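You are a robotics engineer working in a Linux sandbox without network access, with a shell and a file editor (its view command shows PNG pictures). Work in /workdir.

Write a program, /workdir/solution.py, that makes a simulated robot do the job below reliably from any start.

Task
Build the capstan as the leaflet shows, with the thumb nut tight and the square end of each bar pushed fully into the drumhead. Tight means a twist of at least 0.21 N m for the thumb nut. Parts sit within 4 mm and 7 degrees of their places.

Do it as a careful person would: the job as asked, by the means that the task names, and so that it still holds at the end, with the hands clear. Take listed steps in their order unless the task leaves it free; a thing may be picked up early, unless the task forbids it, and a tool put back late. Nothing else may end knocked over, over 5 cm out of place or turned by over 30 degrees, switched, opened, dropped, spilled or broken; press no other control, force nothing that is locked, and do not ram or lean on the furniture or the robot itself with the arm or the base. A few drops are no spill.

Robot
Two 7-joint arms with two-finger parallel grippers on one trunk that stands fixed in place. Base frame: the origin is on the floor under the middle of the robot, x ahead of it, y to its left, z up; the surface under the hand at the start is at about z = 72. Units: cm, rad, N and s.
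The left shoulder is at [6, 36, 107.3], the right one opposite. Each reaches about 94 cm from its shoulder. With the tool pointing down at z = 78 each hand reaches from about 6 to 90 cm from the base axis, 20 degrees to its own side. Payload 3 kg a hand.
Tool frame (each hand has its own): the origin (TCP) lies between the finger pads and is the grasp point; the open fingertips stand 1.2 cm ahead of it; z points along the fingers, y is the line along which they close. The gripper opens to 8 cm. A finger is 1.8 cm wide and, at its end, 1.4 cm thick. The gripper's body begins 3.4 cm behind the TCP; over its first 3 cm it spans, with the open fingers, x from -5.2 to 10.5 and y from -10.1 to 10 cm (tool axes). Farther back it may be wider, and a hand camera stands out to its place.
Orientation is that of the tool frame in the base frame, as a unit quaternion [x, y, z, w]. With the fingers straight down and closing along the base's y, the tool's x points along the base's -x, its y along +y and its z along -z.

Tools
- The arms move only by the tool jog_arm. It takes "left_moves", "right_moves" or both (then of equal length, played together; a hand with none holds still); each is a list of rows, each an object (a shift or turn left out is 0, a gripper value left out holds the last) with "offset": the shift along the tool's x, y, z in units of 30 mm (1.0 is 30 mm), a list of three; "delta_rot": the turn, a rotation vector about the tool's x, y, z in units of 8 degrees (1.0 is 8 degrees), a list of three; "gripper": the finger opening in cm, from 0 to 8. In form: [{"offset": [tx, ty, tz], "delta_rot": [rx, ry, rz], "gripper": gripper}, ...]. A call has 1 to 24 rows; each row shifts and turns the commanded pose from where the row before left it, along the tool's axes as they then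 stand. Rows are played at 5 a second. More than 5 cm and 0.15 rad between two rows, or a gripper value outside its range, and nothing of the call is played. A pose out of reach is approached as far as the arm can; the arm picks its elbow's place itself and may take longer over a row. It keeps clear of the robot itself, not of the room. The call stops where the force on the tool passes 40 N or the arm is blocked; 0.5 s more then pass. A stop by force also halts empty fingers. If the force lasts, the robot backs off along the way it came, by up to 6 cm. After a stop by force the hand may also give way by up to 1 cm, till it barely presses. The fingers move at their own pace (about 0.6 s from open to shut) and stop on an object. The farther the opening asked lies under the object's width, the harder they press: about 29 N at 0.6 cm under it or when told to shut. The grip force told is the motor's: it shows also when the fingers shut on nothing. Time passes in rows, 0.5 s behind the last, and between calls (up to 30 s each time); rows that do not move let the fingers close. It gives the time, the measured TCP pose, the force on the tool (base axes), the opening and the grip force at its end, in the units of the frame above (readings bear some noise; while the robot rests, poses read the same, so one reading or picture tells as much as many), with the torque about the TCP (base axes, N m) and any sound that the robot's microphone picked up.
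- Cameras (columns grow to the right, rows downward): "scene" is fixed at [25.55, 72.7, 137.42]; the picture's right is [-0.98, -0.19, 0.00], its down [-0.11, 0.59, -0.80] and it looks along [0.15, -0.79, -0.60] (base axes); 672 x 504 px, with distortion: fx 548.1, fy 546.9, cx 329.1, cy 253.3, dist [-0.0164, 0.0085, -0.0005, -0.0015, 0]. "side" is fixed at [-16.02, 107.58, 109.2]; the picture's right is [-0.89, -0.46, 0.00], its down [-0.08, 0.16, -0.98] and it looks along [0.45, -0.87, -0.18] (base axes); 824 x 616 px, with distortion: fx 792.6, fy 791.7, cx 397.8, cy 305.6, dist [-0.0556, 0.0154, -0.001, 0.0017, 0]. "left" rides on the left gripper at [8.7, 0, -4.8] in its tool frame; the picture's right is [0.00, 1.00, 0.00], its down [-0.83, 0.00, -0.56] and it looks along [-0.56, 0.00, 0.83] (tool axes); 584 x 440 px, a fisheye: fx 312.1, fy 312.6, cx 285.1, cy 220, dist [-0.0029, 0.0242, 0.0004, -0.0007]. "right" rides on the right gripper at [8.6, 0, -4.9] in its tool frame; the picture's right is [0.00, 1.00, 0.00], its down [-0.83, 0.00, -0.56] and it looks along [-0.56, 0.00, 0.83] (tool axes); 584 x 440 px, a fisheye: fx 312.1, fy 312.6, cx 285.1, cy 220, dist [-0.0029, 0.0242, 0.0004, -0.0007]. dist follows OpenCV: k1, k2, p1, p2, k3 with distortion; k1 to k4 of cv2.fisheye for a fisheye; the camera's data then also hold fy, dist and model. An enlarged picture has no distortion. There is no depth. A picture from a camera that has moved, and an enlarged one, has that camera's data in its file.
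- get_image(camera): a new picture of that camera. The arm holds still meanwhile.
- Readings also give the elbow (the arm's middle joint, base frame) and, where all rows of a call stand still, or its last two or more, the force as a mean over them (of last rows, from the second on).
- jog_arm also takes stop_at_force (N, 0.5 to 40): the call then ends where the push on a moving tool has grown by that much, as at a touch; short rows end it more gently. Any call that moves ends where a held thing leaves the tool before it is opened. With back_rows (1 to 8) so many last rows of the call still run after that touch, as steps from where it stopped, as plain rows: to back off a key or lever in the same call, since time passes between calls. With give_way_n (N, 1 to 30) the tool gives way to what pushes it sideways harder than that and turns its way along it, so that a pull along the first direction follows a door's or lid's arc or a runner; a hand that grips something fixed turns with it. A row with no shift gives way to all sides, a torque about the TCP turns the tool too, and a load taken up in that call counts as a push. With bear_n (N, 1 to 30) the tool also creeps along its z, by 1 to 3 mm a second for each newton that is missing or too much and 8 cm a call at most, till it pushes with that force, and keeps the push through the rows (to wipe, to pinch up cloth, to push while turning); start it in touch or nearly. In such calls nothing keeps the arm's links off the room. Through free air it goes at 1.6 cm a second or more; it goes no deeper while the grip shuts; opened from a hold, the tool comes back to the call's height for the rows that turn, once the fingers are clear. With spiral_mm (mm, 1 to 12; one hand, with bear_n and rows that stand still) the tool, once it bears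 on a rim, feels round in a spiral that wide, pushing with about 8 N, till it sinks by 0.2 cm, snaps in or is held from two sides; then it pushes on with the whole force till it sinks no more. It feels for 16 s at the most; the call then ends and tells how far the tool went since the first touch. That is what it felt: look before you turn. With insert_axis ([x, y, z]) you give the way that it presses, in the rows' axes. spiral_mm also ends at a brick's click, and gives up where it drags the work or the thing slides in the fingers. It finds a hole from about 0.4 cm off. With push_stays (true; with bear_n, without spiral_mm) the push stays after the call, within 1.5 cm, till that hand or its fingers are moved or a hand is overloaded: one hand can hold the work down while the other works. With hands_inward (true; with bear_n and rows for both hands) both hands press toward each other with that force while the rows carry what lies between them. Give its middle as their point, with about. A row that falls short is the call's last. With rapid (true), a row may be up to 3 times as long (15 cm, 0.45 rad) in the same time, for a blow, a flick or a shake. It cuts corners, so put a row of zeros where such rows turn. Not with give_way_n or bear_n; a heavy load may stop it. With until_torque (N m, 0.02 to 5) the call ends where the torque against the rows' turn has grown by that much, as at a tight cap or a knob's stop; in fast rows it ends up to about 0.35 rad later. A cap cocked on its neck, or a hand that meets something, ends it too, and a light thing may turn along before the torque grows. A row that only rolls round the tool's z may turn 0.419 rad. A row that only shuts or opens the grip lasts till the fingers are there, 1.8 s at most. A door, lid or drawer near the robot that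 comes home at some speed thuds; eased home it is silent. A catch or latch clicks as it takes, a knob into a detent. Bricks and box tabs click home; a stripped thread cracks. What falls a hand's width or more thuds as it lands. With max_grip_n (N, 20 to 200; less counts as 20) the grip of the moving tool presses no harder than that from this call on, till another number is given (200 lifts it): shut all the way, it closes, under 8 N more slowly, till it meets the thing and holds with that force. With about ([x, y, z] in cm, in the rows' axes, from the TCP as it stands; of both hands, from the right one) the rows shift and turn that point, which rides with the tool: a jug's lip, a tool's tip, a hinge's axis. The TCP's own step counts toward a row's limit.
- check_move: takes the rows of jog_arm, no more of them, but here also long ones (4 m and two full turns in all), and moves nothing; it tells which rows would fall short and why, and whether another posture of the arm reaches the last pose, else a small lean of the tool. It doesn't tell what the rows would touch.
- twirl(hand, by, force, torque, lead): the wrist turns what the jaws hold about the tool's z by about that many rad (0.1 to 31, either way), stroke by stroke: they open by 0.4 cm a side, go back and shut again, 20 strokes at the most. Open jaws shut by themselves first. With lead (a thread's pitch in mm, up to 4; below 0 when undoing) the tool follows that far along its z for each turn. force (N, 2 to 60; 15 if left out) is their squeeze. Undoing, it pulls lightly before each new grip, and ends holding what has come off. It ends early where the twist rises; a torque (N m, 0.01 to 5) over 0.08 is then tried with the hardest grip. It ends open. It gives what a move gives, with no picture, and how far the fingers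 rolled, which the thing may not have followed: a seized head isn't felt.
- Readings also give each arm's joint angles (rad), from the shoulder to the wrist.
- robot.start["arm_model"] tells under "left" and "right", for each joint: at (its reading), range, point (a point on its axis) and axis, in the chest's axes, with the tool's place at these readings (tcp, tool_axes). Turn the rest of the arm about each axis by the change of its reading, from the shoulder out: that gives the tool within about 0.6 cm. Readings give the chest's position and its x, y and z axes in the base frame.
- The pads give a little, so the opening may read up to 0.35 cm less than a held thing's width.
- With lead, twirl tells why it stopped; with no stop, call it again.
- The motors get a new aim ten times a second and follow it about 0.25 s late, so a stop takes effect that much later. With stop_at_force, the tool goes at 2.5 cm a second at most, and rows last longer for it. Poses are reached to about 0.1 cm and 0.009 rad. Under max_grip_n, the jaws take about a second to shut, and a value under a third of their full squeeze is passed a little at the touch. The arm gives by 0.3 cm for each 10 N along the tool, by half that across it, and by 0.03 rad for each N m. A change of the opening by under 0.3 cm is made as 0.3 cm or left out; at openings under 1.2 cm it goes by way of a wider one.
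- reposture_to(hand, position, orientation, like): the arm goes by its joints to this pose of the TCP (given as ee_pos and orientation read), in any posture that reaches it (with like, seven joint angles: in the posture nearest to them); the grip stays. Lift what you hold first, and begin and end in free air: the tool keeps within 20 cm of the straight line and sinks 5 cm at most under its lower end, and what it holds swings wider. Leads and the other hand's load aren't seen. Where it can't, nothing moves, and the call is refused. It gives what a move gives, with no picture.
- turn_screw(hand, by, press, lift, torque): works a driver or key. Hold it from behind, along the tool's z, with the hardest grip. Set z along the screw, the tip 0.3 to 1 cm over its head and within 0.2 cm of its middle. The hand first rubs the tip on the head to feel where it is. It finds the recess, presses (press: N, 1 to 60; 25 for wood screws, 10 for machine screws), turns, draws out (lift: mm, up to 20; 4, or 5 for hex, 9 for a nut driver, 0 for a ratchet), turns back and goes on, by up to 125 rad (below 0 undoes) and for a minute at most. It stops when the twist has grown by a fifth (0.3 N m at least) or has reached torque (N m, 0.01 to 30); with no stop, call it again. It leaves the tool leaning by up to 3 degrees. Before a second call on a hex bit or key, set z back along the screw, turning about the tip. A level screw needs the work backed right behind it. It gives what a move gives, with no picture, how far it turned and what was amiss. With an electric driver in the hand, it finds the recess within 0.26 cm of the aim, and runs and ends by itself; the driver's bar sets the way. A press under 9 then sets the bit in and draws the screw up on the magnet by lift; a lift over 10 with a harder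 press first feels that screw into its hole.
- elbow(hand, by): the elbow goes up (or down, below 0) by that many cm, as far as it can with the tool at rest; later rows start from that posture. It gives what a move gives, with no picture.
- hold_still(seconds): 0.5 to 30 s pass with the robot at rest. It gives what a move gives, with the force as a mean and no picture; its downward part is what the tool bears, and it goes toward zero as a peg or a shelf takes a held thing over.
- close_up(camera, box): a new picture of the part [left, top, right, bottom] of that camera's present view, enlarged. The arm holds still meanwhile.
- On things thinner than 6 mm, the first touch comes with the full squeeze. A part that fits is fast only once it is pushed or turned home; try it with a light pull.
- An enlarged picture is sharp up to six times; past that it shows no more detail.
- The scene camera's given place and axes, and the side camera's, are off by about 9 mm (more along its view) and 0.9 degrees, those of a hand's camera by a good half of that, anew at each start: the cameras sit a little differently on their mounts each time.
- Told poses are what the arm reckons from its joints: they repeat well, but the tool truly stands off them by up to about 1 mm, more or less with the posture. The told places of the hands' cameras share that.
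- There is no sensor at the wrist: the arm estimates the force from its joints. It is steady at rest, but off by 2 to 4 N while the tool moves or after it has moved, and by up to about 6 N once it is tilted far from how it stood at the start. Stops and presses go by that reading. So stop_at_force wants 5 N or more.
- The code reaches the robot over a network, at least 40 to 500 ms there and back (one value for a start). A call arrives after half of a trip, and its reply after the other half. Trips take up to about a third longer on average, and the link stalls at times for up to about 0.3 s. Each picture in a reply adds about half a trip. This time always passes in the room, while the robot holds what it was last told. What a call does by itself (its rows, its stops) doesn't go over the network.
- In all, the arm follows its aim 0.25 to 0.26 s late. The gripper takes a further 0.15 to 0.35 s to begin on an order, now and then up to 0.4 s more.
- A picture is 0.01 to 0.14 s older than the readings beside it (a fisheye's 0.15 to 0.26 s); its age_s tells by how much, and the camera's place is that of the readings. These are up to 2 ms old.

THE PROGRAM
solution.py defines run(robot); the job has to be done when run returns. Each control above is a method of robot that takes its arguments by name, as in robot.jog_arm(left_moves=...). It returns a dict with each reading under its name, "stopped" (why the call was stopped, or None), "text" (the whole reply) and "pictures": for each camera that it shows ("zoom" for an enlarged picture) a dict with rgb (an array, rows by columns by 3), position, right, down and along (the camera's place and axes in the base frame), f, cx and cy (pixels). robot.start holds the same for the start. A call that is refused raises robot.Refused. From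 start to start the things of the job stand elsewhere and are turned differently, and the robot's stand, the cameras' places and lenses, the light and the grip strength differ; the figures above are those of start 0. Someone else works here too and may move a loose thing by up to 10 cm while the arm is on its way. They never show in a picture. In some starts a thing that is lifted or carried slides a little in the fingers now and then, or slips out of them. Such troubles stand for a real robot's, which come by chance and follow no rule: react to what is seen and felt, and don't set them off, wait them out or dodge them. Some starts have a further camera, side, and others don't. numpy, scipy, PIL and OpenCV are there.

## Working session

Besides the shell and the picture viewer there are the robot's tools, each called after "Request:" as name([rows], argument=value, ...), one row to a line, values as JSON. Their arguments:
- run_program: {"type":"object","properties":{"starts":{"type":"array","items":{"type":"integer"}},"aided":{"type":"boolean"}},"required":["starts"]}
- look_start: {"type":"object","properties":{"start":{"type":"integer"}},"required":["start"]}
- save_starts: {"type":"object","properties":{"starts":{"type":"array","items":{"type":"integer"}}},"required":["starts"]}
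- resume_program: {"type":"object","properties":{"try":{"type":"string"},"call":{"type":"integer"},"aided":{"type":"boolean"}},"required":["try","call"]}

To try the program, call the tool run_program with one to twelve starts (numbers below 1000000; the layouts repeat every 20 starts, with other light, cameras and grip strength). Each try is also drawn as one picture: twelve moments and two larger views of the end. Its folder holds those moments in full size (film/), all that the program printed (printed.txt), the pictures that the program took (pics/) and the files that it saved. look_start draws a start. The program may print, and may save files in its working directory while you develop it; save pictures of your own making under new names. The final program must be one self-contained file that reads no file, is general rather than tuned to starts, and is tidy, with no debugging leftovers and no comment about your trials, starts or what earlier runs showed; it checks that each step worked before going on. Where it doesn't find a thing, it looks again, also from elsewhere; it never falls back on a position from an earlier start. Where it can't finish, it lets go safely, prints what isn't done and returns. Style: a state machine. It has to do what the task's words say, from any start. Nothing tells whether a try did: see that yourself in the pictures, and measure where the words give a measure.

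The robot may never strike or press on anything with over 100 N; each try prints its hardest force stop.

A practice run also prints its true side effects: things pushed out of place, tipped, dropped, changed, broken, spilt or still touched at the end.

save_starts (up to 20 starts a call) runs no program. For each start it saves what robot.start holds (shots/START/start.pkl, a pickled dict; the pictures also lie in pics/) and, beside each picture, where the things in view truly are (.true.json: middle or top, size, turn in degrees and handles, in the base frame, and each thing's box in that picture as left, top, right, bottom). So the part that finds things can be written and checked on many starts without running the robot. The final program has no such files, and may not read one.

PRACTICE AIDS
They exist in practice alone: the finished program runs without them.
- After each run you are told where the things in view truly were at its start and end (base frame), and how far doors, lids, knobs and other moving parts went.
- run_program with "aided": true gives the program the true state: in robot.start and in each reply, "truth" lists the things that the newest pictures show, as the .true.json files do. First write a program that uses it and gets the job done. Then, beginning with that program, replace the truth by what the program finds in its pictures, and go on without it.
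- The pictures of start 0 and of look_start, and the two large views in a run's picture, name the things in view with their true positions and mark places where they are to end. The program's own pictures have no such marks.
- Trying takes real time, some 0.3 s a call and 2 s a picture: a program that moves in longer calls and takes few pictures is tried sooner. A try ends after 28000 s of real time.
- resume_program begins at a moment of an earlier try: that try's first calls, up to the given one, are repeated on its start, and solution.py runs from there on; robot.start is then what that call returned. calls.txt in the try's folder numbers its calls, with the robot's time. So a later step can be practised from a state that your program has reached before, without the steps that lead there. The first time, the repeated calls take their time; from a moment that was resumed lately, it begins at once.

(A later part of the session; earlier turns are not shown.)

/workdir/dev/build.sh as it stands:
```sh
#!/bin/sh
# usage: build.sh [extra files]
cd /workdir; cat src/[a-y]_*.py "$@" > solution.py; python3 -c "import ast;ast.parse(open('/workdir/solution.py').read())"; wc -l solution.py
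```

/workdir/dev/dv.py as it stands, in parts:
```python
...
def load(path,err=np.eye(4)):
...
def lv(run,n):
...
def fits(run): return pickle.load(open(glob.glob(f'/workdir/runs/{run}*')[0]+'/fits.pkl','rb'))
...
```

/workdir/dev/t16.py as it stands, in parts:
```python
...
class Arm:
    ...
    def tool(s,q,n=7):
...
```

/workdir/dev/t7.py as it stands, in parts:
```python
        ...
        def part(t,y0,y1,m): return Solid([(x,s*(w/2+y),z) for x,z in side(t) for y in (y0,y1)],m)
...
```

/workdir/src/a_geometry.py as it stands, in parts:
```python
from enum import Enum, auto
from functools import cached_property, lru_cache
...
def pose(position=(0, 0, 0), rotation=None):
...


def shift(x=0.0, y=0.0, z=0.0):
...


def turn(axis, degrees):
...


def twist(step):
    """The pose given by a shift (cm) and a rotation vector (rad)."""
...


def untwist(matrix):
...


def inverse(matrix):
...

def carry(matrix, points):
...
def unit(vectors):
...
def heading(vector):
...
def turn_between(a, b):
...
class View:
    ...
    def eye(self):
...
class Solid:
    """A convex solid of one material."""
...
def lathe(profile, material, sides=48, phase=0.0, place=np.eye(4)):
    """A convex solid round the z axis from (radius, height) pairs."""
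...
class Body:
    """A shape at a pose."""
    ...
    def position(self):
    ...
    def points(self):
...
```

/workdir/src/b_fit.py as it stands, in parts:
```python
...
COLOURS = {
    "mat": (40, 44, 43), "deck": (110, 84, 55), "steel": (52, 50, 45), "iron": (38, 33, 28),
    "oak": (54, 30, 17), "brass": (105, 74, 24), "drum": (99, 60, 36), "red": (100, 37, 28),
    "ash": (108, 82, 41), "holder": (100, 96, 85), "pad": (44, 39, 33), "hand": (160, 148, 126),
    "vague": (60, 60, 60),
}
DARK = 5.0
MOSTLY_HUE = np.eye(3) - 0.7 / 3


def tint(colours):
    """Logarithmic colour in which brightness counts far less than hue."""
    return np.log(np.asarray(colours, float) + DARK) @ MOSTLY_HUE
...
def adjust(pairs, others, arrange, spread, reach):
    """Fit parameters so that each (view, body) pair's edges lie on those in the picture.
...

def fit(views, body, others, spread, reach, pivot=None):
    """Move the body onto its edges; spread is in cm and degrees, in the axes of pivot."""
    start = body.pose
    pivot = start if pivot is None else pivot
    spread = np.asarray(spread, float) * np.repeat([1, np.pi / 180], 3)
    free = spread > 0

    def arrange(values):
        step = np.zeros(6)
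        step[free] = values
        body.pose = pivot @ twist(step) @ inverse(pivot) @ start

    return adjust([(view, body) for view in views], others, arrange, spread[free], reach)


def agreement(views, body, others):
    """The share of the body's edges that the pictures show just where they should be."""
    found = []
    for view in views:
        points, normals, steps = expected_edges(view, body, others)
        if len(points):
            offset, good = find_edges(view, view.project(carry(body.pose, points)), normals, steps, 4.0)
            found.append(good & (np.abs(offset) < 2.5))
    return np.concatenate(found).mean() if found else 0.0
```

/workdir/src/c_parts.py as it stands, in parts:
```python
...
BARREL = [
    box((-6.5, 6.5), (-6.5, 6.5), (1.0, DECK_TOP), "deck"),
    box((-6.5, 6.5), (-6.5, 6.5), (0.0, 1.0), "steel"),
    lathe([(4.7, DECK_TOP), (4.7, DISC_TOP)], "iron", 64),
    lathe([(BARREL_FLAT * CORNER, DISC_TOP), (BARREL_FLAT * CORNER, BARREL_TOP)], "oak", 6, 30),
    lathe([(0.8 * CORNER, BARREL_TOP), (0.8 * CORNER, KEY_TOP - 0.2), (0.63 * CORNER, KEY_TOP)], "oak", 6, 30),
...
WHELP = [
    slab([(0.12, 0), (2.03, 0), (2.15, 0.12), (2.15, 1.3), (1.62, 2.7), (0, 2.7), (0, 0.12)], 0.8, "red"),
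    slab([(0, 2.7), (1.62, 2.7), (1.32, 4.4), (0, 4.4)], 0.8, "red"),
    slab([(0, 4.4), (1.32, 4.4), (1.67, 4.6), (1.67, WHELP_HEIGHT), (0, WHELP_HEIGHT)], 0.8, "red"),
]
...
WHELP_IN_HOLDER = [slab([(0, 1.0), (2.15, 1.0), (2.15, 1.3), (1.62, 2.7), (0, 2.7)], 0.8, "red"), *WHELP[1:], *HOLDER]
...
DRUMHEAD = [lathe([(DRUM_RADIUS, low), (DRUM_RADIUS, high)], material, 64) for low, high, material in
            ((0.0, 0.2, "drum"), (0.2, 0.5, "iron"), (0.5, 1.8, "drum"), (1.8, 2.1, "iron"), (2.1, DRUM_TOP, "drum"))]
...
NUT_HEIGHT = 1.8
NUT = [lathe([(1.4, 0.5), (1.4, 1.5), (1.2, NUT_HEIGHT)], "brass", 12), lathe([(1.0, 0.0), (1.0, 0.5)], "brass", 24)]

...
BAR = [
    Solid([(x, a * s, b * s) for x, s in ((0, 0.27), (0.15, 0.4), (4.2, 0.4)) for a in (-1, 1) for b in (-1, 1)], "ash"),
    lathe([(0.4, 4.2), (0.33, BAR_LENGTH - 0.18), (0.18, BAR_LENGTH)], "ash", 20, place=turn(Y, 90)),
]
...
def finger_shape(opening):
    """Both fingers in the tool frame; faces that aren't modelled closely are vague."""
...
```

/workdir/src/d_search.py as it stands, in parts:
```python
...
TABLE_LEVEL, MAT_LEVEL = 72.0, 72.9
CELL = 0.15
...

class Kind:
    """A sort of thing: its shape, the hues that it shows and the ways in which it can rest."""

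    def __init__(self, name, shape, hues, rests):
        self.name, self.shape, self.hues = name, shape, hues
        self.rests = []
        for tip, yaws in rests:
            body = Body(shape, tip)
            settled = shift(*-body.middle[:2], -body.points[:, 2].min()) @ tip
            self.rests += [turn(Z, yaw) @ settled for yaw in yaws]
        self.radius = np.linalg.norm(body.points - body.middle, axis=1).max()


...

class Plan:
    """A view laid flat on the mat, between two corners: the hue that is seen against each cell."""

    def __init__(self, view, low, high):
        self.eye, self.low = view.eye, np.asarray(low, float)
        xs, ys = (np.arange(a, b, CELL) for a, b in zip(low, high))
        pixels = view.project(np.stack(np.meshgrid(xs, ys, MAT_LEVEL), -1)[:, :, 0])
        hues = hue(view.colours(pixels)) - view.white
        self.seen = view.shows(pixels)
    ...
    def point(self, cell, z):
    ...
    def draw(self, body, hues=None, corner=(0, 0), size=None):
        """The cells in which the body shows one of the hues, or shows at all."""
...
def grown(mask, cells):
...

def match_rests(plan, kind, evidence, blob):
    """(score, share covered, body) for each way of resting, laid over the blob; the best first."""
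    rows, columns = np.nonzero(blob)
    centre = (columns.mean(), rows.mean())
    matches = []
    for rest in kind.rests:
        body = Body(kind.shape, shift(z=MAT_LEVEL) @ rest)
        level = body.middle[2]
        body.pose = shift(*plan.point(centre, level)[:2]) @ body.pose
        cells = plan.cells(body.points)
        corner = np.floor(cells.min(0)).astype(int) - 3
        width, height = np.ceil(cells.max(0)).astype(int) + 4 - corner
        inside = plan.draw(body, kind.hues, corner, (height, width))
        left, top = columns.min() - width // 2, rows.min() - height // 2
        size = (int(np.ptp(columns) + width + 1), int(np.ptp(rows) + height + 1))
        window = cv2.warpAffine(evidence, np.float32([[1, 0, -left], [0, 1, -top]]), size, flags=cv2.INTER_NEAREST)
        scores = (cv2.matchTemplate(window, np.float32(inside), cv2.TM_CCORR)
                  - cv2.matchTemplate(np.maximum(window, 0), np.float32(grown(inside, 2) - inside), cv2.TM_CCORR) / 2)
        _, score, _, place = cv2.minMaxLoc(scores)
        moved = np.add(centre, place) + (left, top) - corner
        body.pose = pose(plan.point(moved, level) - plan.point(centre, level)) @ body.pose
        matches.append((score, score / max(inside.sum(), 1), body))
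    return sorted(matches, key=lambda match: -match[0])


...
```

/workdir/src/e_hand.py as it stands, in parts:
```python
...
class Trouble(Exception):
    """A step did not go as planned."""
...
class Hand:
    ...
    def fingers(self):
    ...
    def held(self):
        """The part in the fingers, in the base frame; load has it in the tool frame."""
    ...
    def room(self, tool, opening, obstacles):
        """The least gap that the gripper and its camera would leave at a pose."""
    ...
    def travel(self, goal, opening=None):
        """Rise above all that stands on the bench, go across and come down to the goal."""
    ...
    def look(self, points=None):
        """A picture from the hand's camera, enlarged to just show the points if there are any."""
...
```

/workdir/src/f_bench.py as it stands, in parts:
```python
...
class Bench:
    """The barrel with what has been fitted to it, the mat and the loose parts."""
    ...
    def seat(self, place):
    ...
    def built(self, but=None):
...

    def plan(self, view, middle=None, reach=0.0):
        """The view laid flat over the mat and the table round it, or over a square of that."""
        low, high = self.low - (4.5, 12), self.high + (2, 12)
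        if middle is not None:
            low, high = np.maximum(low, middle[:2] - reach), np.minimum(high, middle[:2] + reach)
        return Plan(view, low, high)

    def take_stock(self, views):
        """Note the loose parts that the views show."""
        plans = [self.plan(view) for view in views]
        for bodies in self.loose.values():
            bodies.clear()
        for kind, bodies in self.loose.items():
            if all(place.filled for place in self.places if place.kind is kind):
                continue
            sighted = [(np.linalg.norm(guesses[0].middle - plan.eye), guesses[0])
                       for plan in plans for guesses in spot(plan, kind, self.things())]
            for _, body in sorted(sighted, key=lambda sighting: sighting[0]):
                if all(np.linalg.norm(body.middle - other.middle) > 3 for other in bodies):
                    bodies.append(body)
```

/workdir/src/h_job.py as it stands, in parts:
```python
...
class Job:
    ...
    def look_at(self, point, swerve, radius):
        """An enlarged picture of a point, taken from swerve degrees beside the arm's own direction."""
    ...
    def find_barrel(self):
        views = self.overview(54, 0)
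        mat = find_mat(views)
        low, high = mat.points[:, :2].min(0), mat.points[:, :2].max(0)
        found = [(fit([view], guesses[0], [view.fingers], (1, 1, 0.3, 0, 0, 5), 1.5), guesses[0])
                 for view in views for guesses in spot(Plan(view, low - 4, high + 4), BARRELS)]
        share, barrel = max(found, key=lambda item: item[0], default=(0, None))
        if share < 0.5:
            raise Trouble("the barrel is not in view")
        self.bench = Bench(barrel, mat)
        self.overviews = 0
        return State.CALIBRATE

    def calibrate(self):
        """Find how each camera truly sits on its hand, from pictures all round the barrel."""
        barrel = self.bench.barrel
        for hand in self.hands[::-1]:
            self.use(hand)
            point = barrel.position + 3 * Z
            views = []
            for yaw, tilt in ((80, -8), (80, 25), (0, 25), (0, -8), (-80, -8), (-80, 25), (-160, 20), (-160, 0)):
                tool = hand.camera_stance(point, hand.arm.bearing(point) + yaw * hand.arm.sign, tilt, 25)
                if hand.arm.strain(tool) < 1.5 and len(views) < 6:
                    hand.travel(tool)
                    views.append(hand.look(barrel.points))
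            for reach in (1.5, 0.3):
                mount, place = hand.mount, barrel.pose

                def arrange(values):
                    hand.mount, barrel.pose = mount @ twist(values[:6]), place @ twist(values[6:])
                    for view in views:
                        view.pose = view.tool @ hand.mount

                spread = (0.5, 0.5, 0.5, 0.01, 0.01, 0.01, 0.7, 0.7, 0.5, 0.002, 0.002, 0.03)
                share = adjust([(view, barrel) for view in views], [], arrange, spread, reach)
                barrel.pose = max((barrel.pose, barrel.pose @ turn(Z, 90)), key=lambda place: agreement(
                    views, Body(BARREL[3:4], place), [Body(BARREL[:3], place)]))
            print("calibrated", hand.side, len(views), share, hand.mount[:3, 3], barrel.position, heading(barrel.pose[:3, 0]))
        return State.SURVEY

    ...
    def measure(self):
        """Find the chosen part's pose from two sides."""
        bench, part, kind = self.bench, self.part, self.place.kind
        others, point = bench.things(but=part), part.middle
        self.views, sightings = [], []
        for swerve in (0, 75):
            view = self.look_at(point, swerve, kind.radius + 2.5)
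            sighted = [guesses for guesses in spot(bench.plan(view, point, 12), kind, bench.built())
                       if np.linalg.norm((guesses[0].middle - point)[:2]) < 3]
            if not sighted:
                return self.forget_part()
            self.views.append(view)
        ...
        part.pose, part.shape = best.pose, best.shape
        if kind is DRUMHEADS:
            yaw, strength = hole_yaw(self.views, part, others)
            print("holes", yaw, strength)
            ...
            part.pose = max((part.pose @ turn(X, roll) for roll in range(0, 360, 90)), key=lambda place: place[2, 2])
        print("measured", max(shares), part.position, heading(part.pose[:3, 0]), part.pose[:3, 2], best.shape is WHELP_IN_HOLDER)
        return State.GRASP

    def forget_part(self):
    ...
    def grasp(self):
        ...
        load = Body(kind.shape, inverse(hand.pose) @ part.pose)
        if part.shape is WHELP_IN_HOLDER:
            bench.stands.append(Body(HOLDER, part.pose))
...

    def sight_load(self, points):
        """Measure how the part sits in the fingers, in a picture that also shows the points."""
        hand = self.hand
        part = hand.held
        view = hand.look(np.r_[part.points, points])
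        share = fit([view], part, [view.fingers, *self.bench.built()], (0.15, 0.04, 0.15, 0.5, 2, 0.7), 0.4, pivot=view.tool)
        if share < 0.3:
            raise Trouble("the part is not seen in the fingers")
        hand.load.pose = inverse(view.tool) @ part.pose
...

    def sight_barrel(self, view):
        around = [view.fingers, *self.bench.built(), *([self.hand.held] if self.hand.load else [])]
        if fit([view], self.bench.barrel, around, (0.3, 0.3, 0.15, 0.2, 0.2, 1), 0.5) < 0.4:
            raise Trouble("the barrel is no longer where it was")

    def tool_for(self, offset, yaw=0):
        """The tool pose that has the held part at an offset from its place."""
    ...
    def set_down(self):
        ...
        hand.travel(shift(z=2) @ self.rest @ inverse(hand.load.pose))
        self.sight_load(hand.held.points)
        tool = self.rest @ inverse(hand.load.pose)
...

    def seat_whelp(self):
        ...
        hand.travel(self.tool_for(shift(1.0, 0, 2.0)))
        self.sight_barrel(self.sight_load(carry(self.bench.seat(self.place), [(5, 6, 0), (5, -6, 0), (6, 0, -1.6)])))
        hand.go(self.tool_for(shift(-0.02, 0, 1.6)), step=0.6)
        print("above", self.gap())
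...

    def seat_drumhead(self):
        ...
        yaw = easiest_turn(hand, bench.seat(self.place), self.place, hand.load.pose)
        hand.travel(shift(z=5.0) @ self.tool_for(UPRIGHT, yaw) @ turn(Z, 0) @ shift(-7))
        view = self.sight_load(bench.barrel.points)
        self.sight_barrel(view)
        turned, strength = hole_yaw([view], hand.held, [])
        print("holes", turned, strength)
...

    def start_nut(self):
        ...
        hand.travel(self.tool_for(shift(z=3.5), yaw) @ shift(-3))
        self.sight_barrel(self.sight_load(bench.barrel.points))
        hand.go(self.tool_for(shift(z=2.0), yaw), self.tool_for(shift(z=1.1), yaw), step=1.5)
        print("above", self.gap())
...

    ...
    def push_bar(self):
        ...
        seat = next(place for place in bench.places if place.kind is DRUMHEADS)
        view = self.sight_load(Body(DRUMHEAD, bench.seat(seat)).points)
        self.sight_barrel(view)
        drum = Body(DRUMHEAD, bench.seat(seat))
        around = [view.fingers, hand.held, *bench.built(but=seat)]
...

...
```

```bash
cd /workdir && python3 - <<'EOF'
p='/workdir/src/c_parts.py'; s=open(p).read()
s=s.replace('NUT = [lathe([(1.4, 0.5), (1.4, 1.5), (1.2, NUT_HEIGHT)], "brass", 12), lathe([(1.0, 0.0), (1.0, 0.5)], "brass", 24)]','NUT = [lathe([(1.4, 0.6), (1.4, 1.5), (1.2, NUT_HEIGHT)], "brass", 12), lathe([(1.0, 0.0), (1.0, 0.6)], "brass", 24)]')
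open(p,'w').write(s)

p='/workdir/src/b_fit.py'; s=open(p).read()
old=s[s.index("def fit(views"):s.index("def agreement")]
new='''def fit(views, body, others, spread, reach, pivot=None):
    """Move the body onto its edges; spread is in cm and degrees, in the axes of pivot."""
    start = body.pose
    pivot = start if pivot is None else pivot
    spread = np.asarray(spread, float) * np.repeat([1, np.pi / 180], 3)
    free = spread > 0
    views = [copy(view) for view in views]
    places = [view.pose for view in views]

    def arrange(values):
        step = np.zeros(6)
        step[free] = values[:free.sum()]
        body.pose = pivot @ twist(step) @ inverse(pivot) @ start
        for view, place, play in zip(views, places, values[free.sum():].reshape(-1, 2)):
            view.pose = place @ shift(*play)

    plays = np.full(2 * len(views) if len(views) > 1 else 0, ARM_PLAY)
    return adjust([(view, body) for view in views], others, arrange, np.r_[spread[free], plays], reach)


'''
s=s.replace(old,new).replace("MOSTLY_HUE = np.eye(3) - 0.7 / 3\n","MOSTLY_HUE = np.eye(3) - 0.7 / 3\n\n# How far (cm) a hand may stand from where its joints put it.\nARM_PLAY = 0.04\n")
open(p,'w').write(s)

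p='/workdir/src/a_geometry.py'; s=open(p).read()
s=s.replace("from enum import","from copy import copy\nfrom enum import")
open(p,'w').write(s)

p='/workdir/src/d_search.py'; s=open(p).read()
old=s[s.index("class Kind:"):s.index("class Plan:")]
new='''def resting(shape, tip, yaws):
    """The shape tipped over as given, on the mat with its middle above the origin, at each of the yaws."""
    body = Body(shape, tip)
    settled = shift(*-body.middle[:2], MAT_LEVEL - body.points[:, 2].min()) @ tip
    return [Body(shape, turn(Z, yaw) @ settled) for yaw in yaws]


class Kind:
    """A sort of thing: its shape, the hues that it shows and the ways in which it can rest."""

    def __init__(self, name, shape, hues, rests):
        self.name, self.shape, self.hues = name, shape, hues
        self.rests = [body for tip, yaws in rests for body in resting(shape, tip, yaws)]
        self.radius = np.linalg.norm(self.rests[0].points - self.rests[0].middle, axis=1).max()


UPRIGHT = np.eye(4)
ALL_ROUND = range(0, 360, 15)
BARRELS = Kind("barrel", BARREL, ["deck"], [(UPRIGHT, range(0, 90, 6))])
WHELPS = Kind("whelp", WHELP, ["red"], [(tip, ALL_ROUND) for tip in (
    UPRIGHT, turn(X, 90), turn(X, -90), turn(Y, -90), turn(Y, 84), turn(X, 180))])
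WHELPS.rests += resting(WHELP_IN_HOLDER, UPRIGHT, ALL_ROUND)
DRUMHEADS = Kind("drumhead", DRUMHEAD, ["drum"], [
    (UPRIGHT, [0]), (turn(Y, 11), range(0, 360, 45)), (turn(X, 180), [0]), (turn(Y, 90), ALL_ROUND)])
NUTS = Kind("thumb nut", NUT, ["brass", "ash"], [
    (UPRIGHT, [0]), (turn(X, 180), [0]), (turn(Y, 35), range(0, 360, 45)), (turn(Y, 90), range(0, 360, 30))])
BARS = Kind("bar", BAR, ["ash", "brass", "deck"], [(UPRIGHT, range(0, 360, 5))])


'''
s=s.replace(old,new)
s=s[:s.index("def match_rests")]+'''def evidence_of(plan, kind, known):
    """For each cell 1 where it shows the kind's hue, -1 where it shows another and 0 where it tells nothing."""
    unsure = ~plan.seen
    for body in known:
        unsure |= grown(plan.draw(body), 3) > 0
    mask = cv2.morphologyEx(np.uint8(plan.mask(kind.hues) & ~unsure), cv2.MORPH_OPEN, np.ones((2, 2)))
    return np.float32(np.where(unsure, 0, 2.0 * mask - 1))


def slide(plan, kind, evidence, body, reach):
    """Slide a body by up to reach to where it best covers the evidence: score, share covered and the body there."""
    cells, margin = plan.cells(body.points), int(reach / CELL)
    corner = np.floor(cells.min(0)).astype(int) - 3
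    size = np.ceil(cells.max(0)).astype(int) + 4 - corner
    inside = plan.draw(body, kind.hues, corner, size[::-1])
    window = cv2.warpAffine(evidence, np.c_[np.eye(2), margin - corner], (size + 2 * margin).tolist(), flags=cv2.INTER_NEAREST)
    scores = (cv2.matchTemplate(window, np.float32(inside), cv2.TM_CCORR)
              - cv2.matchTemplate(np.maximum(window, 0), np.float32(grown(inside, 2) - inside), cv2.TM_CCORR) / 2)
    _, score, _, place = cv2.minMaxLoc(scores)
    middle = body.middle
    moved = plan.point(plan.cells(middle) + place - margin, middle[2])
    return score, score / max(inside.sum(), 1), Body(body.shape, pose(moved - middle) @ body.pose)


def spot(plan, kind, known=()):
    """Roughly where things of a kind are on the plan. Patches that run off it belong to the room."""
    evidence = evidence_of(plan, kind, known)
    labels, _ = ndimage.label(plan.mask(["deck", "ash", "brass", "drum"]))
    rim = np.r_[labels[0], labels[-1], labels[:, 0], labels[:, -1]]
    mask = (evidence > 0) & ~np.isin(labels, rim[rim > 0])
    smallest = max(0.6, 0.12 * kind.radius**2) / CELL**2
    things = []
    for _ in range(20):
        labels, count = ndimage.label(grown(mask, 1))
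        areas = ndimage.sum(mask, labels, np.arange(1, count + 1))
        if count == 0 or areas.max() < smallest:
            break
        blob = mask & (labels == 1 + np.argmax(areas))
        cells = np.argwhere(blob)[:, ::-1]
        reach = 0.5 + CELL * np.abs(cells - cells.mean(0)).max()
        bodies = (Body(rest.shape, shift(*plan.point(cells.mean(0), rest.middle[2])[:2]) @ rest.pose) for rest in kind.rests)
        _, covered, best = max((slide(plan, kind, evidence, body, reach) for body in bodies), key=lambda match: match[0])
        explained = grown(plan.draw(best), 2) > 0
        if covered < 0.3 or not (explained & blob).any():
            mask &= ~blob
        else:
            mask &= ~explained
            evidence[explained] = 0
            things.append(best)
    return things


def crossing(eyes, points):
    """Where lines of sight through the points come nearest to each other, and by how much they miss."""
    across = [np.eye(3) - np.outer(ray, ray) for ray in unit(np.subtract(points, eyes))]
    nearest = np.linalg.solve(sum(across) + 1e-4 * np.eye(3), sum(a @ point + 1e-4 * point / len(points) for a, point in zip(across, points)))
    return nearest, max(np.linalg.norm(a @ (nearest - point)) for a, point in zip(across, points))


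def guess_poses(views, kind, point, known, reach=2.5):
    """The poses near a point that best explain the outlines in all the views, the likeliest first."""
    plans = [Plan(view, point[:2] - 14, point[:2] + 14) for view in views]
    evidences = [evidence_of(plan, kind, known) for plan in plans]
    matches = []
    for rest in kind.rests:
        body = Body(rest.shape, shift(*point[:2]) @ rest.pose)
        scores, covers, slid = zip(*(slide(plan, kind, evidence, body, reach) for plan, evidence in zip(plans, evidences)))
        middle, miss = crossing([view.eye for view in views], [each.middle for each in slid])
        if np.mean(covers) > 0.25 and TABLE_LEVEL - 0.7 < MAT_LEVEL + middle[2] - body.middle[2] < MAT_LEVEL + 3.5:
            matches.append((sum(scores) / (1 + miss), Body(rest.shape, pose(middle - body.middle) @ body.pose)))
    guesses = []
    for _, body in sorted(matches, key=lambda match: -match[0]):
        alike = [guess for guess in guesses if guess.shape is body.shape and np.allclose(guess.pose[2, :3], body.pose[2, :3])]
        if len(alike) < 3 and all(turn_between(body.pose, guess.pose) > 25 for guess in alike):
            guesses.append(body)
    return guesses[:10]


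def locate(views, kind, point, known, others):
    """The thing of a kind near a point, fitted to its edges, and the share of them that was found."""
    found = [(0.0, None)]
    for guess in guess_poses(views, kind, point, known):
        found.append((fit(views, guess, others, (0.4, 0.4, 0.4, 4, 4, 8), 0.6, pivot=pose(guess.middle)), guess))
    return max(found, key=lambda item: item[0])
'''
open(p,'w').write(s)

p='/workdir/src/f_bench.py'; s=open(p).read()
old=s[s.index("    def plan(self, view"):]
new='''    def take_stock(self, views):
        """Note the loose parts that the views show on the mat and the table round it, short of the leaflet."""
        plans = [Plan(view, self.low - (8, 14), self.high + (5, 14)) for view in views]
        for bodies in self.loose.values():
            bodies.clear()
        for kind, bodies in self.loose.items():
            if all(place.filled for place in self.places if place.kind is kind):
                continue
            sighted = []
            for plan in plans:
                for body in spot(plan, kind, self.things()):
                    distance = np.linalg.norm(body.middle - plan.eye)
                    if body.middle[0] < self.high[0] + 3 and all(distance < np.linalg.norm(body.middle - other.eye) + 3 for other in plans):
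                        sighted.append((distance, body))
            for _, body in sorted(sighted, key=lambda sighting: sighting[0]):
                if all(np.linalg.norm((body.middle - other.middle)[:2]) > 2.5 for other in bodies):
                    bodies.append(body)
'''
s=s.replace(old,new)
open(p,'w').write(s)
EOF
cd dev; cat > t22.py <<'EOF'
from dv import *
import time
st=pickle.load(open(sorted(glob.glob('/workdir/runs/024*/state_*.pkl'))[0],'rb'))
def V(n):
    v=lv('024',n); v.pose=v.tool@st['hands'][v.side=='right'][0]; return v
b=Bench(Body(BARREL,st['barrel']),Body([Solid(st['mat'],'mat')],np.eye(4))); print(b.low,b.high)
t=time.time(); b.take_stock([V(15),V(16)]); print(time.time()-t)
for k,x in b.loose.items(): print(k.name,[(y.middle.round(1).tolist(),round(float(y.pose[2,2]),1)) for y in x])
for ns,kind,p in (((17,18),WHELPS,(59.8,23.8,75)),((34,35),WHELPS,(65.9,23.4,75)),((40,41),WHELPS,(66,23.7,75)),((55,56),WHELPS,(53.9,24,75)),((57,58),WHELPS,(66.9,25,75)),((105,106),NUTS,(53.3,15.2,74)),((100,101),DRUMHEADS,(44,14,74))):
    t=time.time(); vs=[V(n) for n in ns]; p=np.array(p)
    g=guess_poses(vs,kind,p,[b.barrel]); print([(int(x.shape is WHELP_IN_HOLDER),round(float(x.pose[2,2]),1),round(heading(x.pose[:3,0]))) for x in g],g[0].middle)
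    s,x=locate(vs,kind,p,[b.barrel],[b.barrel]); print(ns,round(s,2),x.middle,x.pose[:3,2],heading(x.pose[:3,0]),x.shape is WHELP_IN_HOLDER,round(time.time()-t,1))
F=fits('024'); v=V(108); x=Body(NUT,F[317][2]); print(fit([v],x,[v.fingers],(0.15, 0.04, 0.15, 0.5, 2, 8), 0.4, pivot=v.tool),untwist(inverse(F[317][2])@x.pose))
EOF
python3 t22.py
```

```text
[ 39.05 -28.65] [72.2 38.4]
2.6137123107910156
drumhead [([44.1, 14.1, 74.6], 1.0)]
whelp [([53.8, 29.3, 75.8], 1.0), ([59.4, 23.4, 75.8], 1.0), ([59.6, 29.4, 75.8], 1.0), ([65.6, 23.4, 75.8], 1.0), ([65.6, 29.0, 75.8], 1.0)]
bar [([45.5, -19.1, 73.3], 1.0)]
thumb nut [([53.3, 15.2, 74.3], 0.0)]
[(1, 1.0, -105), (1, 1.0, 90), (1, 1.0, -75), (0, 1.0, 45), (0, -1.0, 45), (0, 1.0, 75), (0, 1.0, -150), (0, -1.0, -135), (0, -1.0, -90)] [59.671 23.542 75.8  ]
(17, 18) 0.89 [59.557 23.499 75.765] [ 0.    -0.003  1.   ] -90.04459593054749 True 1.5
[(1, 1.0, -90), (1, 1.0, 90), (0, 1.0, -90), (1, 1.0, -60), (0, -1.0, 120), (0, 1.0, -45), (0, 1.0, 90), (0, -1.0, 90), (0, -1.0, -120)] [65.521 23.529 75.795]
(34, 35) 0.89 [65.537 23.471 75.77 ] [-0.    -0.003  1.   ] -90.1498097307942 True 1.5
[(1, 1.0, -90), (1, 1.0, 90), (1, 1.0, -60), (0, 1.0, -90), (0, -1.0, 120), (0, 1.0, 90), (0, 1.0, -60), (0, -1.0, -120), (0, -1.0, 90)] [65.545 23.597 75.835]
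(40, 41) 0.82 [65.543 23.504 75.772] [-0.001 -0.001  1.   ] -90.16419703183959 True 1.6
[(1, 1.0, -90), (1, 1.0, 90), (0, 1.0, -90), (1, 1.0, -120), (0, 1.0, 90), (0, 1.0, 60), (0, -1.0, -120), (0, -1.0, -90), (0, -1.0, 60), (0, 0.0, 75)] [53.58  23.563 75.588]
(55, 56) 0.89 [53.534 23.487 75.731] [ 0.001 -0.001  1.   ] -90.0513890013067 True 1.6
[(1, 1.0, 90), (1, 1.0, 60), (1, 1.0, -105), (0, 1.0, 60), (0, -1.0, -120), (0, 1.0, 90), (0, -1.0, 90), (0, 1.0, -90), (0, -1.0, -90), (0, 0.1, -105)] [65.532 24.072 75.532]
(57, 58) 0.9 [65.539 23.525 75.726] [ 0.001 -0.003  1.   ] -90.07018797020486 True 1.5
[(0, -1.0, 0), (0, 0.0, -90), (0, 0.0, -150), (0, 0.8, 0), (0, 1.0, 0), (0, 0.0, -60), (0, 0.8, 90), (0, 0.8, 45)] [53.405 15.152 74.058]
(105, 106) 0.62 [53.324 15.004 73.65 ] [-0.002 -0.003  1.   ] 3.099377623951182 False 0.7
[(0, 1.0, 0), (0, 1.0, 0), (0, 1.0, 45), (0, 1.0, -45)] [44.056 13.985 74.568]
(100, 101) 0.95 [43.931 13.896 74.49 ] [ 0. -0.  1.] 45.337237965411276 False 1.6
0.273972602739726 [-0.006 -0.019  0.024 -0.003 -0.003 -0.003]
```

```bash
cd /workdir && python3 - <<'EOF'
p='/workdir/src/d_search.py'; s=open(p).read()
s=s.replace("""        _, covered, best = max((slide(plan, kind, evidence, body, reach) for body in bodies), key=lambda match: match[0])
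""","""        own = np.minimum(evidence, blob)
        _, covered, best = max((slide(plan, kind, own, body, reach) for body in bodies), key=lambda match: match[0])
""")
open(p,'w').write(s)
p='/workdir/src/h_job.py'; s=open(p).read()
s=s.replace("""        found = [(fit([view], guesses[0], [view.fingers], (1, 1, 0.3, 0, 0, 5), 1.5), guesses[0])
                 for view in views for guesses in spot(Plan(view, low - 4, high + 4), BARRELS)]""","""        found = [(fit([view], barrel, [view.fingers], (1, 1, 0.3, 0, 0, 5), 1.5), barrel)
                 for view in views for barrel in spot(Plan(view, low - 8, high + 8), BARRELS)]""")
old=s[s.index("            for reach in (1.5, 0.3):"):s.index('            print("calibrated"')]
new='''            for reach in (1.5, 0.3):
                mount, place = hand.mount, shift(z=MAT_LEVEL - barrel.position[2]) @ barrel.pose

                def arrange(values):
                    hand.mount, barrel.pose = mount @ twist(values[:6]), place @ shift(*values[6:8]) @ turn(Z, values[8])
                    for view, play in zip(views, values[9:].reshape(-1, 2)):
                        view.pose = view.tool @ hand.mount @ shift(*play)

                spread = [0.5, 0.5, 0.5, 0.01, 0.01, 0.01, 0.7, 0.7, 2.0] + [ARM_PLAY / 4] * (2 * len(views))
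                share = adjust([(view, barrel) for view in views], [], arrange, spread, reach)
                barrel.pose = max((barrel.pose, barrel.pose @ turn(Z, 90)), key=lambda place: agreement(
                    views, Body(BARREL[3:4], place), [Body(BARREL[:3], place)]))
'''
s=s.replace(old,new)
old=s[s.index("        self.views, sightings = [], []"):s.index("        if kind is DRUMHEADS:\n            yaw, strength")]
new='''        self.views = []
        for swerve in (0, 75):
            self.views.append(self.look_at(point, swerve, kind.radius + 2.5))
            if not guess_poses(self.views, kind, point, bench.built()):
                return self.forget_part()
        share, found = locate(self.views, kind, point, bench.built(), others)
        if share < 0.42:
            return self.forget_part()
        part.pose, part.shape = found.pose, found.shape
        bench.loose[kind] = [body for body in bench.loose[kind] if body is part or np.linalg.norm((body.middle - part.middle)[:2]) > 1.5]
'''
s=s.replace(old,new).replace('print("measured", max(shares)','print("measured", share').replace("best.shape is WHELP_IN_HOLDER","part.shape is WHELP_IN_HOLDER")
open(p,'w').write(s)
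EOF
cd dev; sed -i '/^for ns,kind/,$d' t22.py; cat >> t22.py <<'EOF'
for side,ns in (('right',range(3,9)),('left',range(9,15))):
  for play in (0.001,0.01,0.04):
    views=[lv('024',n) for n in ns]; barrel=Body(BARREL,st['barrel']); M=[inverse(views[0].tool)@views[0].pose]
    for reach in (1.5,.3):
        mount, place = M[0], shift(z=MAT_LEVEL - barrel.position[2]) @ barrel.pose
        def arrange(values):
            M[0], barrel.pose = mount @ twist(values[:6]), place @ shift(*values[6:8]) @ turn(Z, values[8])
            for view, p in zip(views, values[9:].reshape(-1, 2)): view.pose = view.tool @ M[0] @ shift(*p)
        share = adjust([(view, barrel) for view in views], [], arrange, [0.5, 0.5, 0.5, 0.01, 0.01, 0.01, 0.7, 0.7, 2.0] + [play] * 12, reach)
    v=lv('024',15 if side=='left' else 16); v.pose=v.tool@M[0]; f=Body(finger_shape(8.),v.tool); c=COLOURS['mat']; COLOURS['mat']=(110,108,100); fit([v],f,[],(.3,.3,.3,0,0,0),.5); COLOURS['mat']=c
    print(side,play,round(share,2),M[0][:3,3],barrel.position,heading(barrel.pose[:3,0]),untwist(inverse(v.tool)@f.pose)[:3])
EOF
python3 t22.py
```

```text
[ 39.05 -28.65] [72.2 38.4]
2.670445203781128
drumhead [([44.1, 14.1, 74.6], 1.0)]
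whelp [([53.8, 29.3, 75.8], 1.0), ([59.4, 23.4, 75.8], 1.0), ([59.6, 29.4, 75.8], 1.0), ([65.6, 23.4, 75.8], 1.0), ([65.6, 29.0, 75.8], 1.0)]
bar [([49.8, -19.0, 73.3], 1.0), ([54.0, -19.0, 73.3], 1.0), ([45.5, -19.1, 73.3], 1.0), ([58.3, -19.0, 73.3], 1.0), ([62.6, -19.1, 73.3], 1.0), ([66.8, -19.0, 73.3], 1.0)]
thumb nut [([53.3, 15.2, 74.3], 0.0)]
right 0.001 0.68 [ 8.324  0.021 -4.719] [58.976  5.068 72.9  ] 90.35619487522452 [ 0.015 -0.023 -0.014]
right 0.01 0.85 [ 8.303  0.033 -4.749] [58.976  5.039 72.9  ] 90.08710396050282 [ 0.002 -0.036 -0.022]
right 0.04 0.85 [ 8.308  0.026 -4.758] [58.963  5.04  72.9  ] 90.10316352137862 [ 0.007 -0.039 -0.029]
left 0.001 0.65 [ 8.124  0.184 -4.442] [59.041  4.968 72.9  ] 89.32971351105527 [-0.063 -0.009 -0.017]
left 0.01 0.74 [ 8.175  0.112 -4.426] [58.991  4.956 72.9  ] 89.86500324718824 [-0.024 -0.011  0.012]
left 0.04 0.85 [ 8.224  0.107 -4.405] [59.003  4.998 72.9  ] 89.95441251075083 [0.021 0.001 0.031]
```

```bash
cd /workdir && python3 - <<'EOF'
p='/workdir/src/d_search.py'; s=open(p).read()
s=s.replace("smallest = max(0.6, 0.12 * kind.radius**2)","smallest = max(0.5, 0.06 * kind.radius**2)")
open(p,'w').write(s)
p='/workdir/src/h_job.py'; s=open(p).read()
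s=s.replace("[ARM_PLAY / 4]","[ARM_PLAY]")
s=s.replace('''    def sight_load(self, points):
        """Measure how the part sits in the fingers, in a picture that also shows the points."""''','''    def sight_load(self):
        """Measure how the part sits in the fingers."""''').replace("view = hand.look(np.r_[part.points, points])","view = hand.look(np.r_[part.points + 0.5, part.points - 0.5])")
s=s.replace("if share < 0.3:\n            raise Trouble(\"the part is not seen","if share < 0.2:\n            raise Trouble(\"the part is not seen")
s=s.replace('''    def sight_barrel(self, view):
        around''','''    def sight_barrel(self):
        view = self.hand.look(self.bench.barrel.points)
        around''').replace('''            raise Trouble("the barrel is no longer where it was")
''','''            raise Trouble("the barrel is no longer where it was")
        return view
''')
s=s.replace("self.sight_load(hand.held.points)","self.sight_load()")
s=s.replace("        self.sight_barrel(self.sight_load(carry(self.bench.seat(self.place), [(5, 6, 0), (5, -6, 0), (6, 0, -1.6)])))\n","        self.sight_load()\n        self.sight_barrel()\n")
s=s.replace("        view = self.sight_load(bench.barrel.points)\n        self.sight_barrel(view)\n","        view = self.sight_load()\n        self.sight_barrel()\n")
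s=s.replace("        self.sight_barrel(self.sight_load(bench.barrel.points))\n","        self.sight_load()\n        self.sight_barrel()\n")
s=s.replace("        view = self.sight_load(Body(DRUMHEAD, bench.seat(seat)).points)\n        self.sight_barrel(view)\n","        self.sight_load()\n        view = self.sight_barrel()\n")
s=s.replace("hand.travel(shift(z=5.0) @ self.tool_for(UPRIGHT, yaw) @ turn(Z, 0) @ shift(-7))","above = self.tool_for(shift(z=5.0), yaw)\n        hand.travel(pose(7 * unit(above[:3, 0] * (-1, -1, 0))) @ above)")
open(p,'w').write(s)
EOF
dev/build.sh dev/hooks.py && python3 -c "import solution"
```

```text
1553 solution.py
```

Request:
run_program(starts=[2,19])

```text
start 2: the program crashed; ended at 348 s after 226 calls; force stops 0; side effects: none; picture: runs/025_start2/film.png
truly, at the start (base frame, cm): capstan whelp middle [70.5, 18.5, 75.8], turned -90.0 degrees; capstan whelp middle [70.5, 24.0, 75.8], turned -90.0 degrees; capstan whelp middle [64.5, 18.5, 75.8], turned -90.0 degrees; capstan whelp middle [64.5, 24.0, 75.8], turned -90.0 degrees; capstan whelp middle [58.5, 18.5, 75.8], turned -90.0 degrees; capstan whelp middle [58.5, 24.0, 75.8], turned -90.0 degrees; drumhead middle [51.0, 22.5, 74.5], turned -90.0 degrees; capstan bar middle [71.5, -24.0, 74.1], turned -90.0 degrees; capstan bar middle [67.3, -24.0, 74.1], turned -90.0 degrees; capstan bar middle [63.1, -24.0, 74.1], turned -90.0 degrees; capstan bar middle [58.9, -24.0, 74.1], turned -90.0 degrees; capstan bar middle [54.7, -24.0, 74.1], turned -90.0 degrees; capstan bar middle [50.5, -24.0, 74.1], turned -90.0 degrees; thumb nut middle [62.5, 37.7, 72.9], turned 112.0 degrees; capstan barrel middle [64.0, 0.0, 78.7], turned -90.0 degrees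; capstan board middle [61.0, 0.0, 72.9], turned -90.0 degrees
truly, at the end (base frame, cm): capstan whelp middle [61.5, 1.5, 77.4], turned 150.0 degrees; capstan whelp middle [66.5, 1.4, 77.4], turned 30.0 degrees; capstan whelp middle [66.5, -1.4, 77.4], turned -30.0 degrees; capstan whelp middle [61.5, -1.5, 77.4], turned -150.0 degrees; capstan whelp middle [64.0, -2.9, 77.4], turned -90.0 degrees; capstan whelp middle [64.0, 2.9, 77.4], turned 90.0 degrees; drumhead middle [64.0, 0.0, 82.1], turned -150.0 degrees; capstan bar middle [71.5, -24.0, 74.1], turned -90.0 degrees; capstan bar middle [67.3, -24.0, 74.1], turned -90.0 degrees; capstan bar middle [63.1, -24.0, 74.1], turned -90.0 degrees; capstan bar middle [58.9, -24.0, 74.1], turned -90.0 degrees; capstan bar middle [54.7, -24.0, 74.1], turned -90.0 degrees; capstan bar middle [50.5, -24.0, 74.1], turned -90.0 degrees; thumb nut middle [62.5, 37.7, 72.9], turned 112.0 degrees; capstan barrel middle [64.0, 0.0, 78.7], turned -90.0 degrees; capstan board middle [61.0, 0.0, 72.9], turned -90.0 degrees
36.84 74.3 ]
    t342.0 l repos 0  p[55.4  37.07 89.23] a[ 0.7  0.2 -8.3] F[ 2. -1.  0.] M[0.12 0.12 0.05] w8.0 j[0 6 -1 144 0 21 -1] 
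    t343.0 l jog_a 2  p[55.44 37.02 88.61] a[ 0.8 -0.2 -7.7] F[ 1. -2.  1.] M[0.14 0.11 0.15] w8.0 j[0 7 -1 144 1 21 -1] 
  look v063 left zoom
    t344.2 l jog_a 2  p[55.47 36.99 89.16] a[ 0.8 -0.2 -7.8] F[ 1. -2.  0.] M[0.16 0.04 0.  ] w8.0 j[0 6 -1 144 1 22 -1] 
    t347.2 l repos 0  p[60.22 30.53 89.15] a[76.2  0.2 -8.1] F[ 0. -1.  0.] M[0.06 0.14 0.1 ] w8.0 j[8 15 -1 129 -13 37 94] 
    t348.2 l jog_a 2  p[60.19 30.47 88.7 ] a[75.5 -0.2 -7.7] F[ 1. -0. -0.] M[-0.02  0.08  0.09] w8.0 j[8 15 -1 129 -13 35 93] 
  look v064 left zoom
  fit#102 NUT [63, 64] share 0.28 at [62.15 37.25 71.95] d [-0.03 -0.04 -0.29] [-3.1 -1.4  2.1]
  fit#103 NUT [63, 64] share 0.34 at [62.53 37.68 73.88] d [-0.12  0.09  0.01] [0.1 0.1 7.8]
  fit#104 NUT [63, 64] share 0.25 at [62.   37.66 71.97] d [-0.09 -0.1  -0.16] [-0.9 -0.9  1.2]
  fit#105 NUT [63, 64] share 0.60 at [62.53 37.68 71.81] d [-0.03 -0.08 -0.16] [ 0.2 -0.2 -8.3]
  fit#106 NUT [63, 64] share 0.19 at [63.44 37.12 72.75] d [ 0.04  0.39 -0.06] [3.1 0.4 0.7]
  fit#107 NUT [63, 64] share 0.28 at [63.04 38.61 72.75] d [ 0.05 -0.01  0.13] [-1.4 -1.4  1.2]
  fit#108 NUT [63, 64] share 0.18 at [62.04 36.83 72.8 ] d [ 0.09 -0.04 -0.15] [ 0.2 -0.4  0.8]
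  fit#109 NUT [63, 64] share 0.29 at [62.57 37.09 71.9 ] d [-0.15  0.02 -0.19] [ 0.1 -0.   0.1]
measured 0.6016483516483516 [62.53 37.68 71.81] -8.319705589931958 [-0. -0.  1.] False
Traceback (most recent call last):
  File "solution.py", line 1488, in run
    Job(robot).run()
    ~~~~~~~~~~~~~~^^
  File "solution.py", line 1136, in run
    state = getattr(self, state.name.lower())()
  File "solution.py", line 1283, in grasp
    move = best_move(self.hands, bench, self.place, part, others) if cost > WORTH_A_MOVE + 2 * getattr(part, "moves", 0) else None
           ~~~~~~~~~^^^^^^^^^^^^^^^^^^^^^^^^^^^^^^^^^^^^^^^^^^^^^
  File "solution.py", line 1080, in best_move
    rests = [where @ turn(Z, yaw) @ kind.rests[0] for yaw in range(0, 360, 30)]
             ~~~~~~~~~~~~~~~~~~~~~^~~~~~~~~~~~~~~
ValueError: matmul: Input operand 1 does not have enough dimensions (has 0, gufunc core with signature (n?,k),(k,m?)->(n?,m?) requires 1)

start 19: the program ran to its end; ended at 334 s after 207 calls; force stops 0; side effects: none; picture: runs/025_start19/film.png
truly, at the start (base frame, cm): capstan whelp middle [75.5, 18.5, 75.8], turned -90.0 degrees; capstan whelp middle [75.5, 24.0, 75.8], turned -90.0 degrees; capstan whelp middle [69.5, 18.5, 75.8], turned -90.0 degrees; capstan whelp middle [69.5, 24.0, 75.8], turned -90.0 degrees; capstan whelp middle [63.5, 18.5, 75.8], turned -90.0 degrees; capstan whelp middle [63.5, 24.0, 75.8], turned -90.0 degrees; drumhead middle [48.5, -0.6, 74.4], turned -150.0 degrees; capstan bar middle [76.5, -24.0, 74.1], turned -90.0 degrees; capstan bar middle [72.3, -24.0, 74.1], turned -90.0 degrees; capstan bar middle [68.1, -24.0, 74.1], turned -90.0 degrees; capstan bar middle [63.9, -24.0, 74.1], turned -90.0 degrees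; capstan bar middle [59.7, -24.0, 74.1], turned -90.0 degrees; capstan bar middle [55.5, -24.0, 74.1], turned -90.0 degrees; thumb nut middle [47.9, 21.9, 72.9], turned 153.0 degrees; capstan barrel middle [69.0, 0.0, 78.7], turned -90.0 degrees; capstan board middle [66.0, 0.0, 72.9], turned -90.0 degrees
truly, at the end (base frame, cm): capstan whelp middle [66.5, -1.4, 77.4], turned -150.0 degrees; capstan whelp middle [71.5, 1.5, 77.4], turned 30.0 degrees; capstan whelp middle [69.0, -2.9, 77.4], turned -90.0 degrees; capstan whelp middle [71.5, -1.4, 77.4], turned -30.0 degrees; capstan whelp middle [66.5, 1.5, 77.4], turned 150.0 degrees; capstan whelp middle [69.0, 2.9, 77.4], turned 90.0 degrees; drumhead middle [48.5, -0.6, 74.4], turned -150.0 degrees; capstan bar middle [76.5, -24.0, 74.1], turned -90.0 degrees; capstan bar middle [72.3, -24.0, 74.1], turned -90.0 degrees; capstan bar middle [68.1, -24.0, 74.1], turned -90.0 degrees; capstan bar middle [63.9, -24.0, 74.1], turned -90.0 degrees; capstan bar middle [59.7, -24.0, 74.1], turned -90.0 degrees; capstan bar middle [55.5, -24.0, 74.1], turned -90.0 degrees; thumb nut middle [47.9, 21.9, 72.9], turned 153.0 degrees; capstan barrel middle [69.0, 0.0, 78.7], turned -90.0 degrees; capstan board middle [66.0, 0.0, 72.9], turned -90.0 degrees
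umb nut [([48.2, 21.5, 74.3], 120, 0.0)]
STATE 306.3 call 188 real 347 cpu 27
    t310.4 l repos 0  p[ 71.84  25.07 106.02] a[ 0.1  0.1 10.1] F[-1. -0.  2.] M[-0.02 -0.16  0.03] w4.45 j[10 29 -2 78 2 83 8] 
    t312.4 r repos 0  p[ 71.84 -12.81 105.95] a[-0.2 -0.1 10.2] F[ 1. -2.  1.] M[ 0.13 -0.06  0.08] w8.0 j[17 36 3 66 2 87 19] 
  look v057 left wide
  look v058 right wide
drumhead []
whelp []
bar [([63.9, -24.0, 73.3], -90, 1.0), ([68.2, -24.2, 73.3], -90, 1.0), ([59.6, -24.1, 73.3], -90, 1.0), ([72.5, -23.9, 73.3], 90, 1.0), ([55.4, -24.1, 73.3], -90, 1.0), ([76.8, -24.1, 73.3], -90, 1.0)]
thumb nut []
STATE 312.4 call 192 real 353 cpu 29
    t316.1 r repos 0  p[ 57.9  -12.86 105.98] a[-0.2 -0.1 10.1] F[ 1. -2.  1.] M[ 0.15  0.04 -0.01] w8.0 j[21 10 1 106 4 74 22] 
    t318.8 l repos 0  p[ 57.91  25.13 106.07] a[ 0.1  0.1 10.1] F[0. 0. 1.] M[-0.03 -0.05  0.01] w4.45 j[12 3 -1 114 2 72 10] 
  look v059 left wide
  look v060 right wide
drumhead []
whelp []
bar [([55.7, -24.1, 73.3], 90, 1.0), ([60.0, -24.1, 73.3], -90, 1.0), ([64.3, -24.2, 73.3], -90, 1.0), ([68.6, -24.2, 73.3], -90, 1.0), ([72.9, -24.2, 73.3], -90, 1.0), ([77.1, -24.1, 73.3], -90, 1.0)]
thumb nut [([48.2, 22.0, 74.3], 90, 0.0)]
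STATE 318.8 call 196 real 359 cpu 30
    t323.1 r repos 0  p[ 70.75 -25.07 106.  ] a[ 0.  -0.1 25. ] F[ 1. -3. -0.] M[ 0.2   0.04 -0.06] w8.0 j[10 42 -2 56 5 107 8] 
    t324.2 r jog_a 2  p[ 71.88 -24.85 105.98] a[ 0.  -0.1 25. ] F[ 3. -3. -0.] M[ 0.2   0.19 -0.16] w8.0 j[10 46 -2 48 5 110 8] 
    t326.8 l repos 0  p[ 68.47  14.32 106.  ] a[ 0.2 -0.2 25.1] F[-1.  0.  3.] M[ 0.07 -0.11  0.1 ] w4.45 j[15 42 2 56 6 106 18] 
    t328.1 l jog_a 2  p[ 70.79  13.57 105.93] a[ 0.  -0.1 25.1] F[-0.  0.  1.] M[-0.18 -0.04  0.07] w4.45 j[16 58 0 28 8 118 19] 
SURVEY: the left hand falls short of its goal
  look v061 left wide
    t329.9 l jog_a 2  p[ 70.78  13.56 105.98] a[ 0.2  0.3 24.8] F[-1. -1.  1.] M[-0.04 -0.26  0.01] w5.44 j[17 58 0 28 8 118 19] 
    t330.7 l jog_a 2  p[ 70.62  13.66 106.29] a[ 0.2  0.3 24.8] F[-2.  1.  3.] M[-0.25 -0.28  0.11] w5.44 j[16 56 3 31 5 117 19] 
RECOVER: the left hand falls short of its goal
  look v062 left wide
    t332.5 l jog_a 2  p[ 70.62  13.62 106.32] a[ 0.2  0.3 24.8] F[-2.  2.  2.] M[-0.24 -0.27  0.11] w6.43 j[16 56 3 31 5 117 19] 
    t333.4 l jog_a 2  p[ 70.51  13.65 106.76] a[ 0.2  0.3 24.8] F[-2.  1.  3.] M[-0.07 -0.31 -0.02] w6.43 j[16 56 3 30 5 118 19] 
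RECOVER: the left hand falls short of its goal
  look v063 left wide
```

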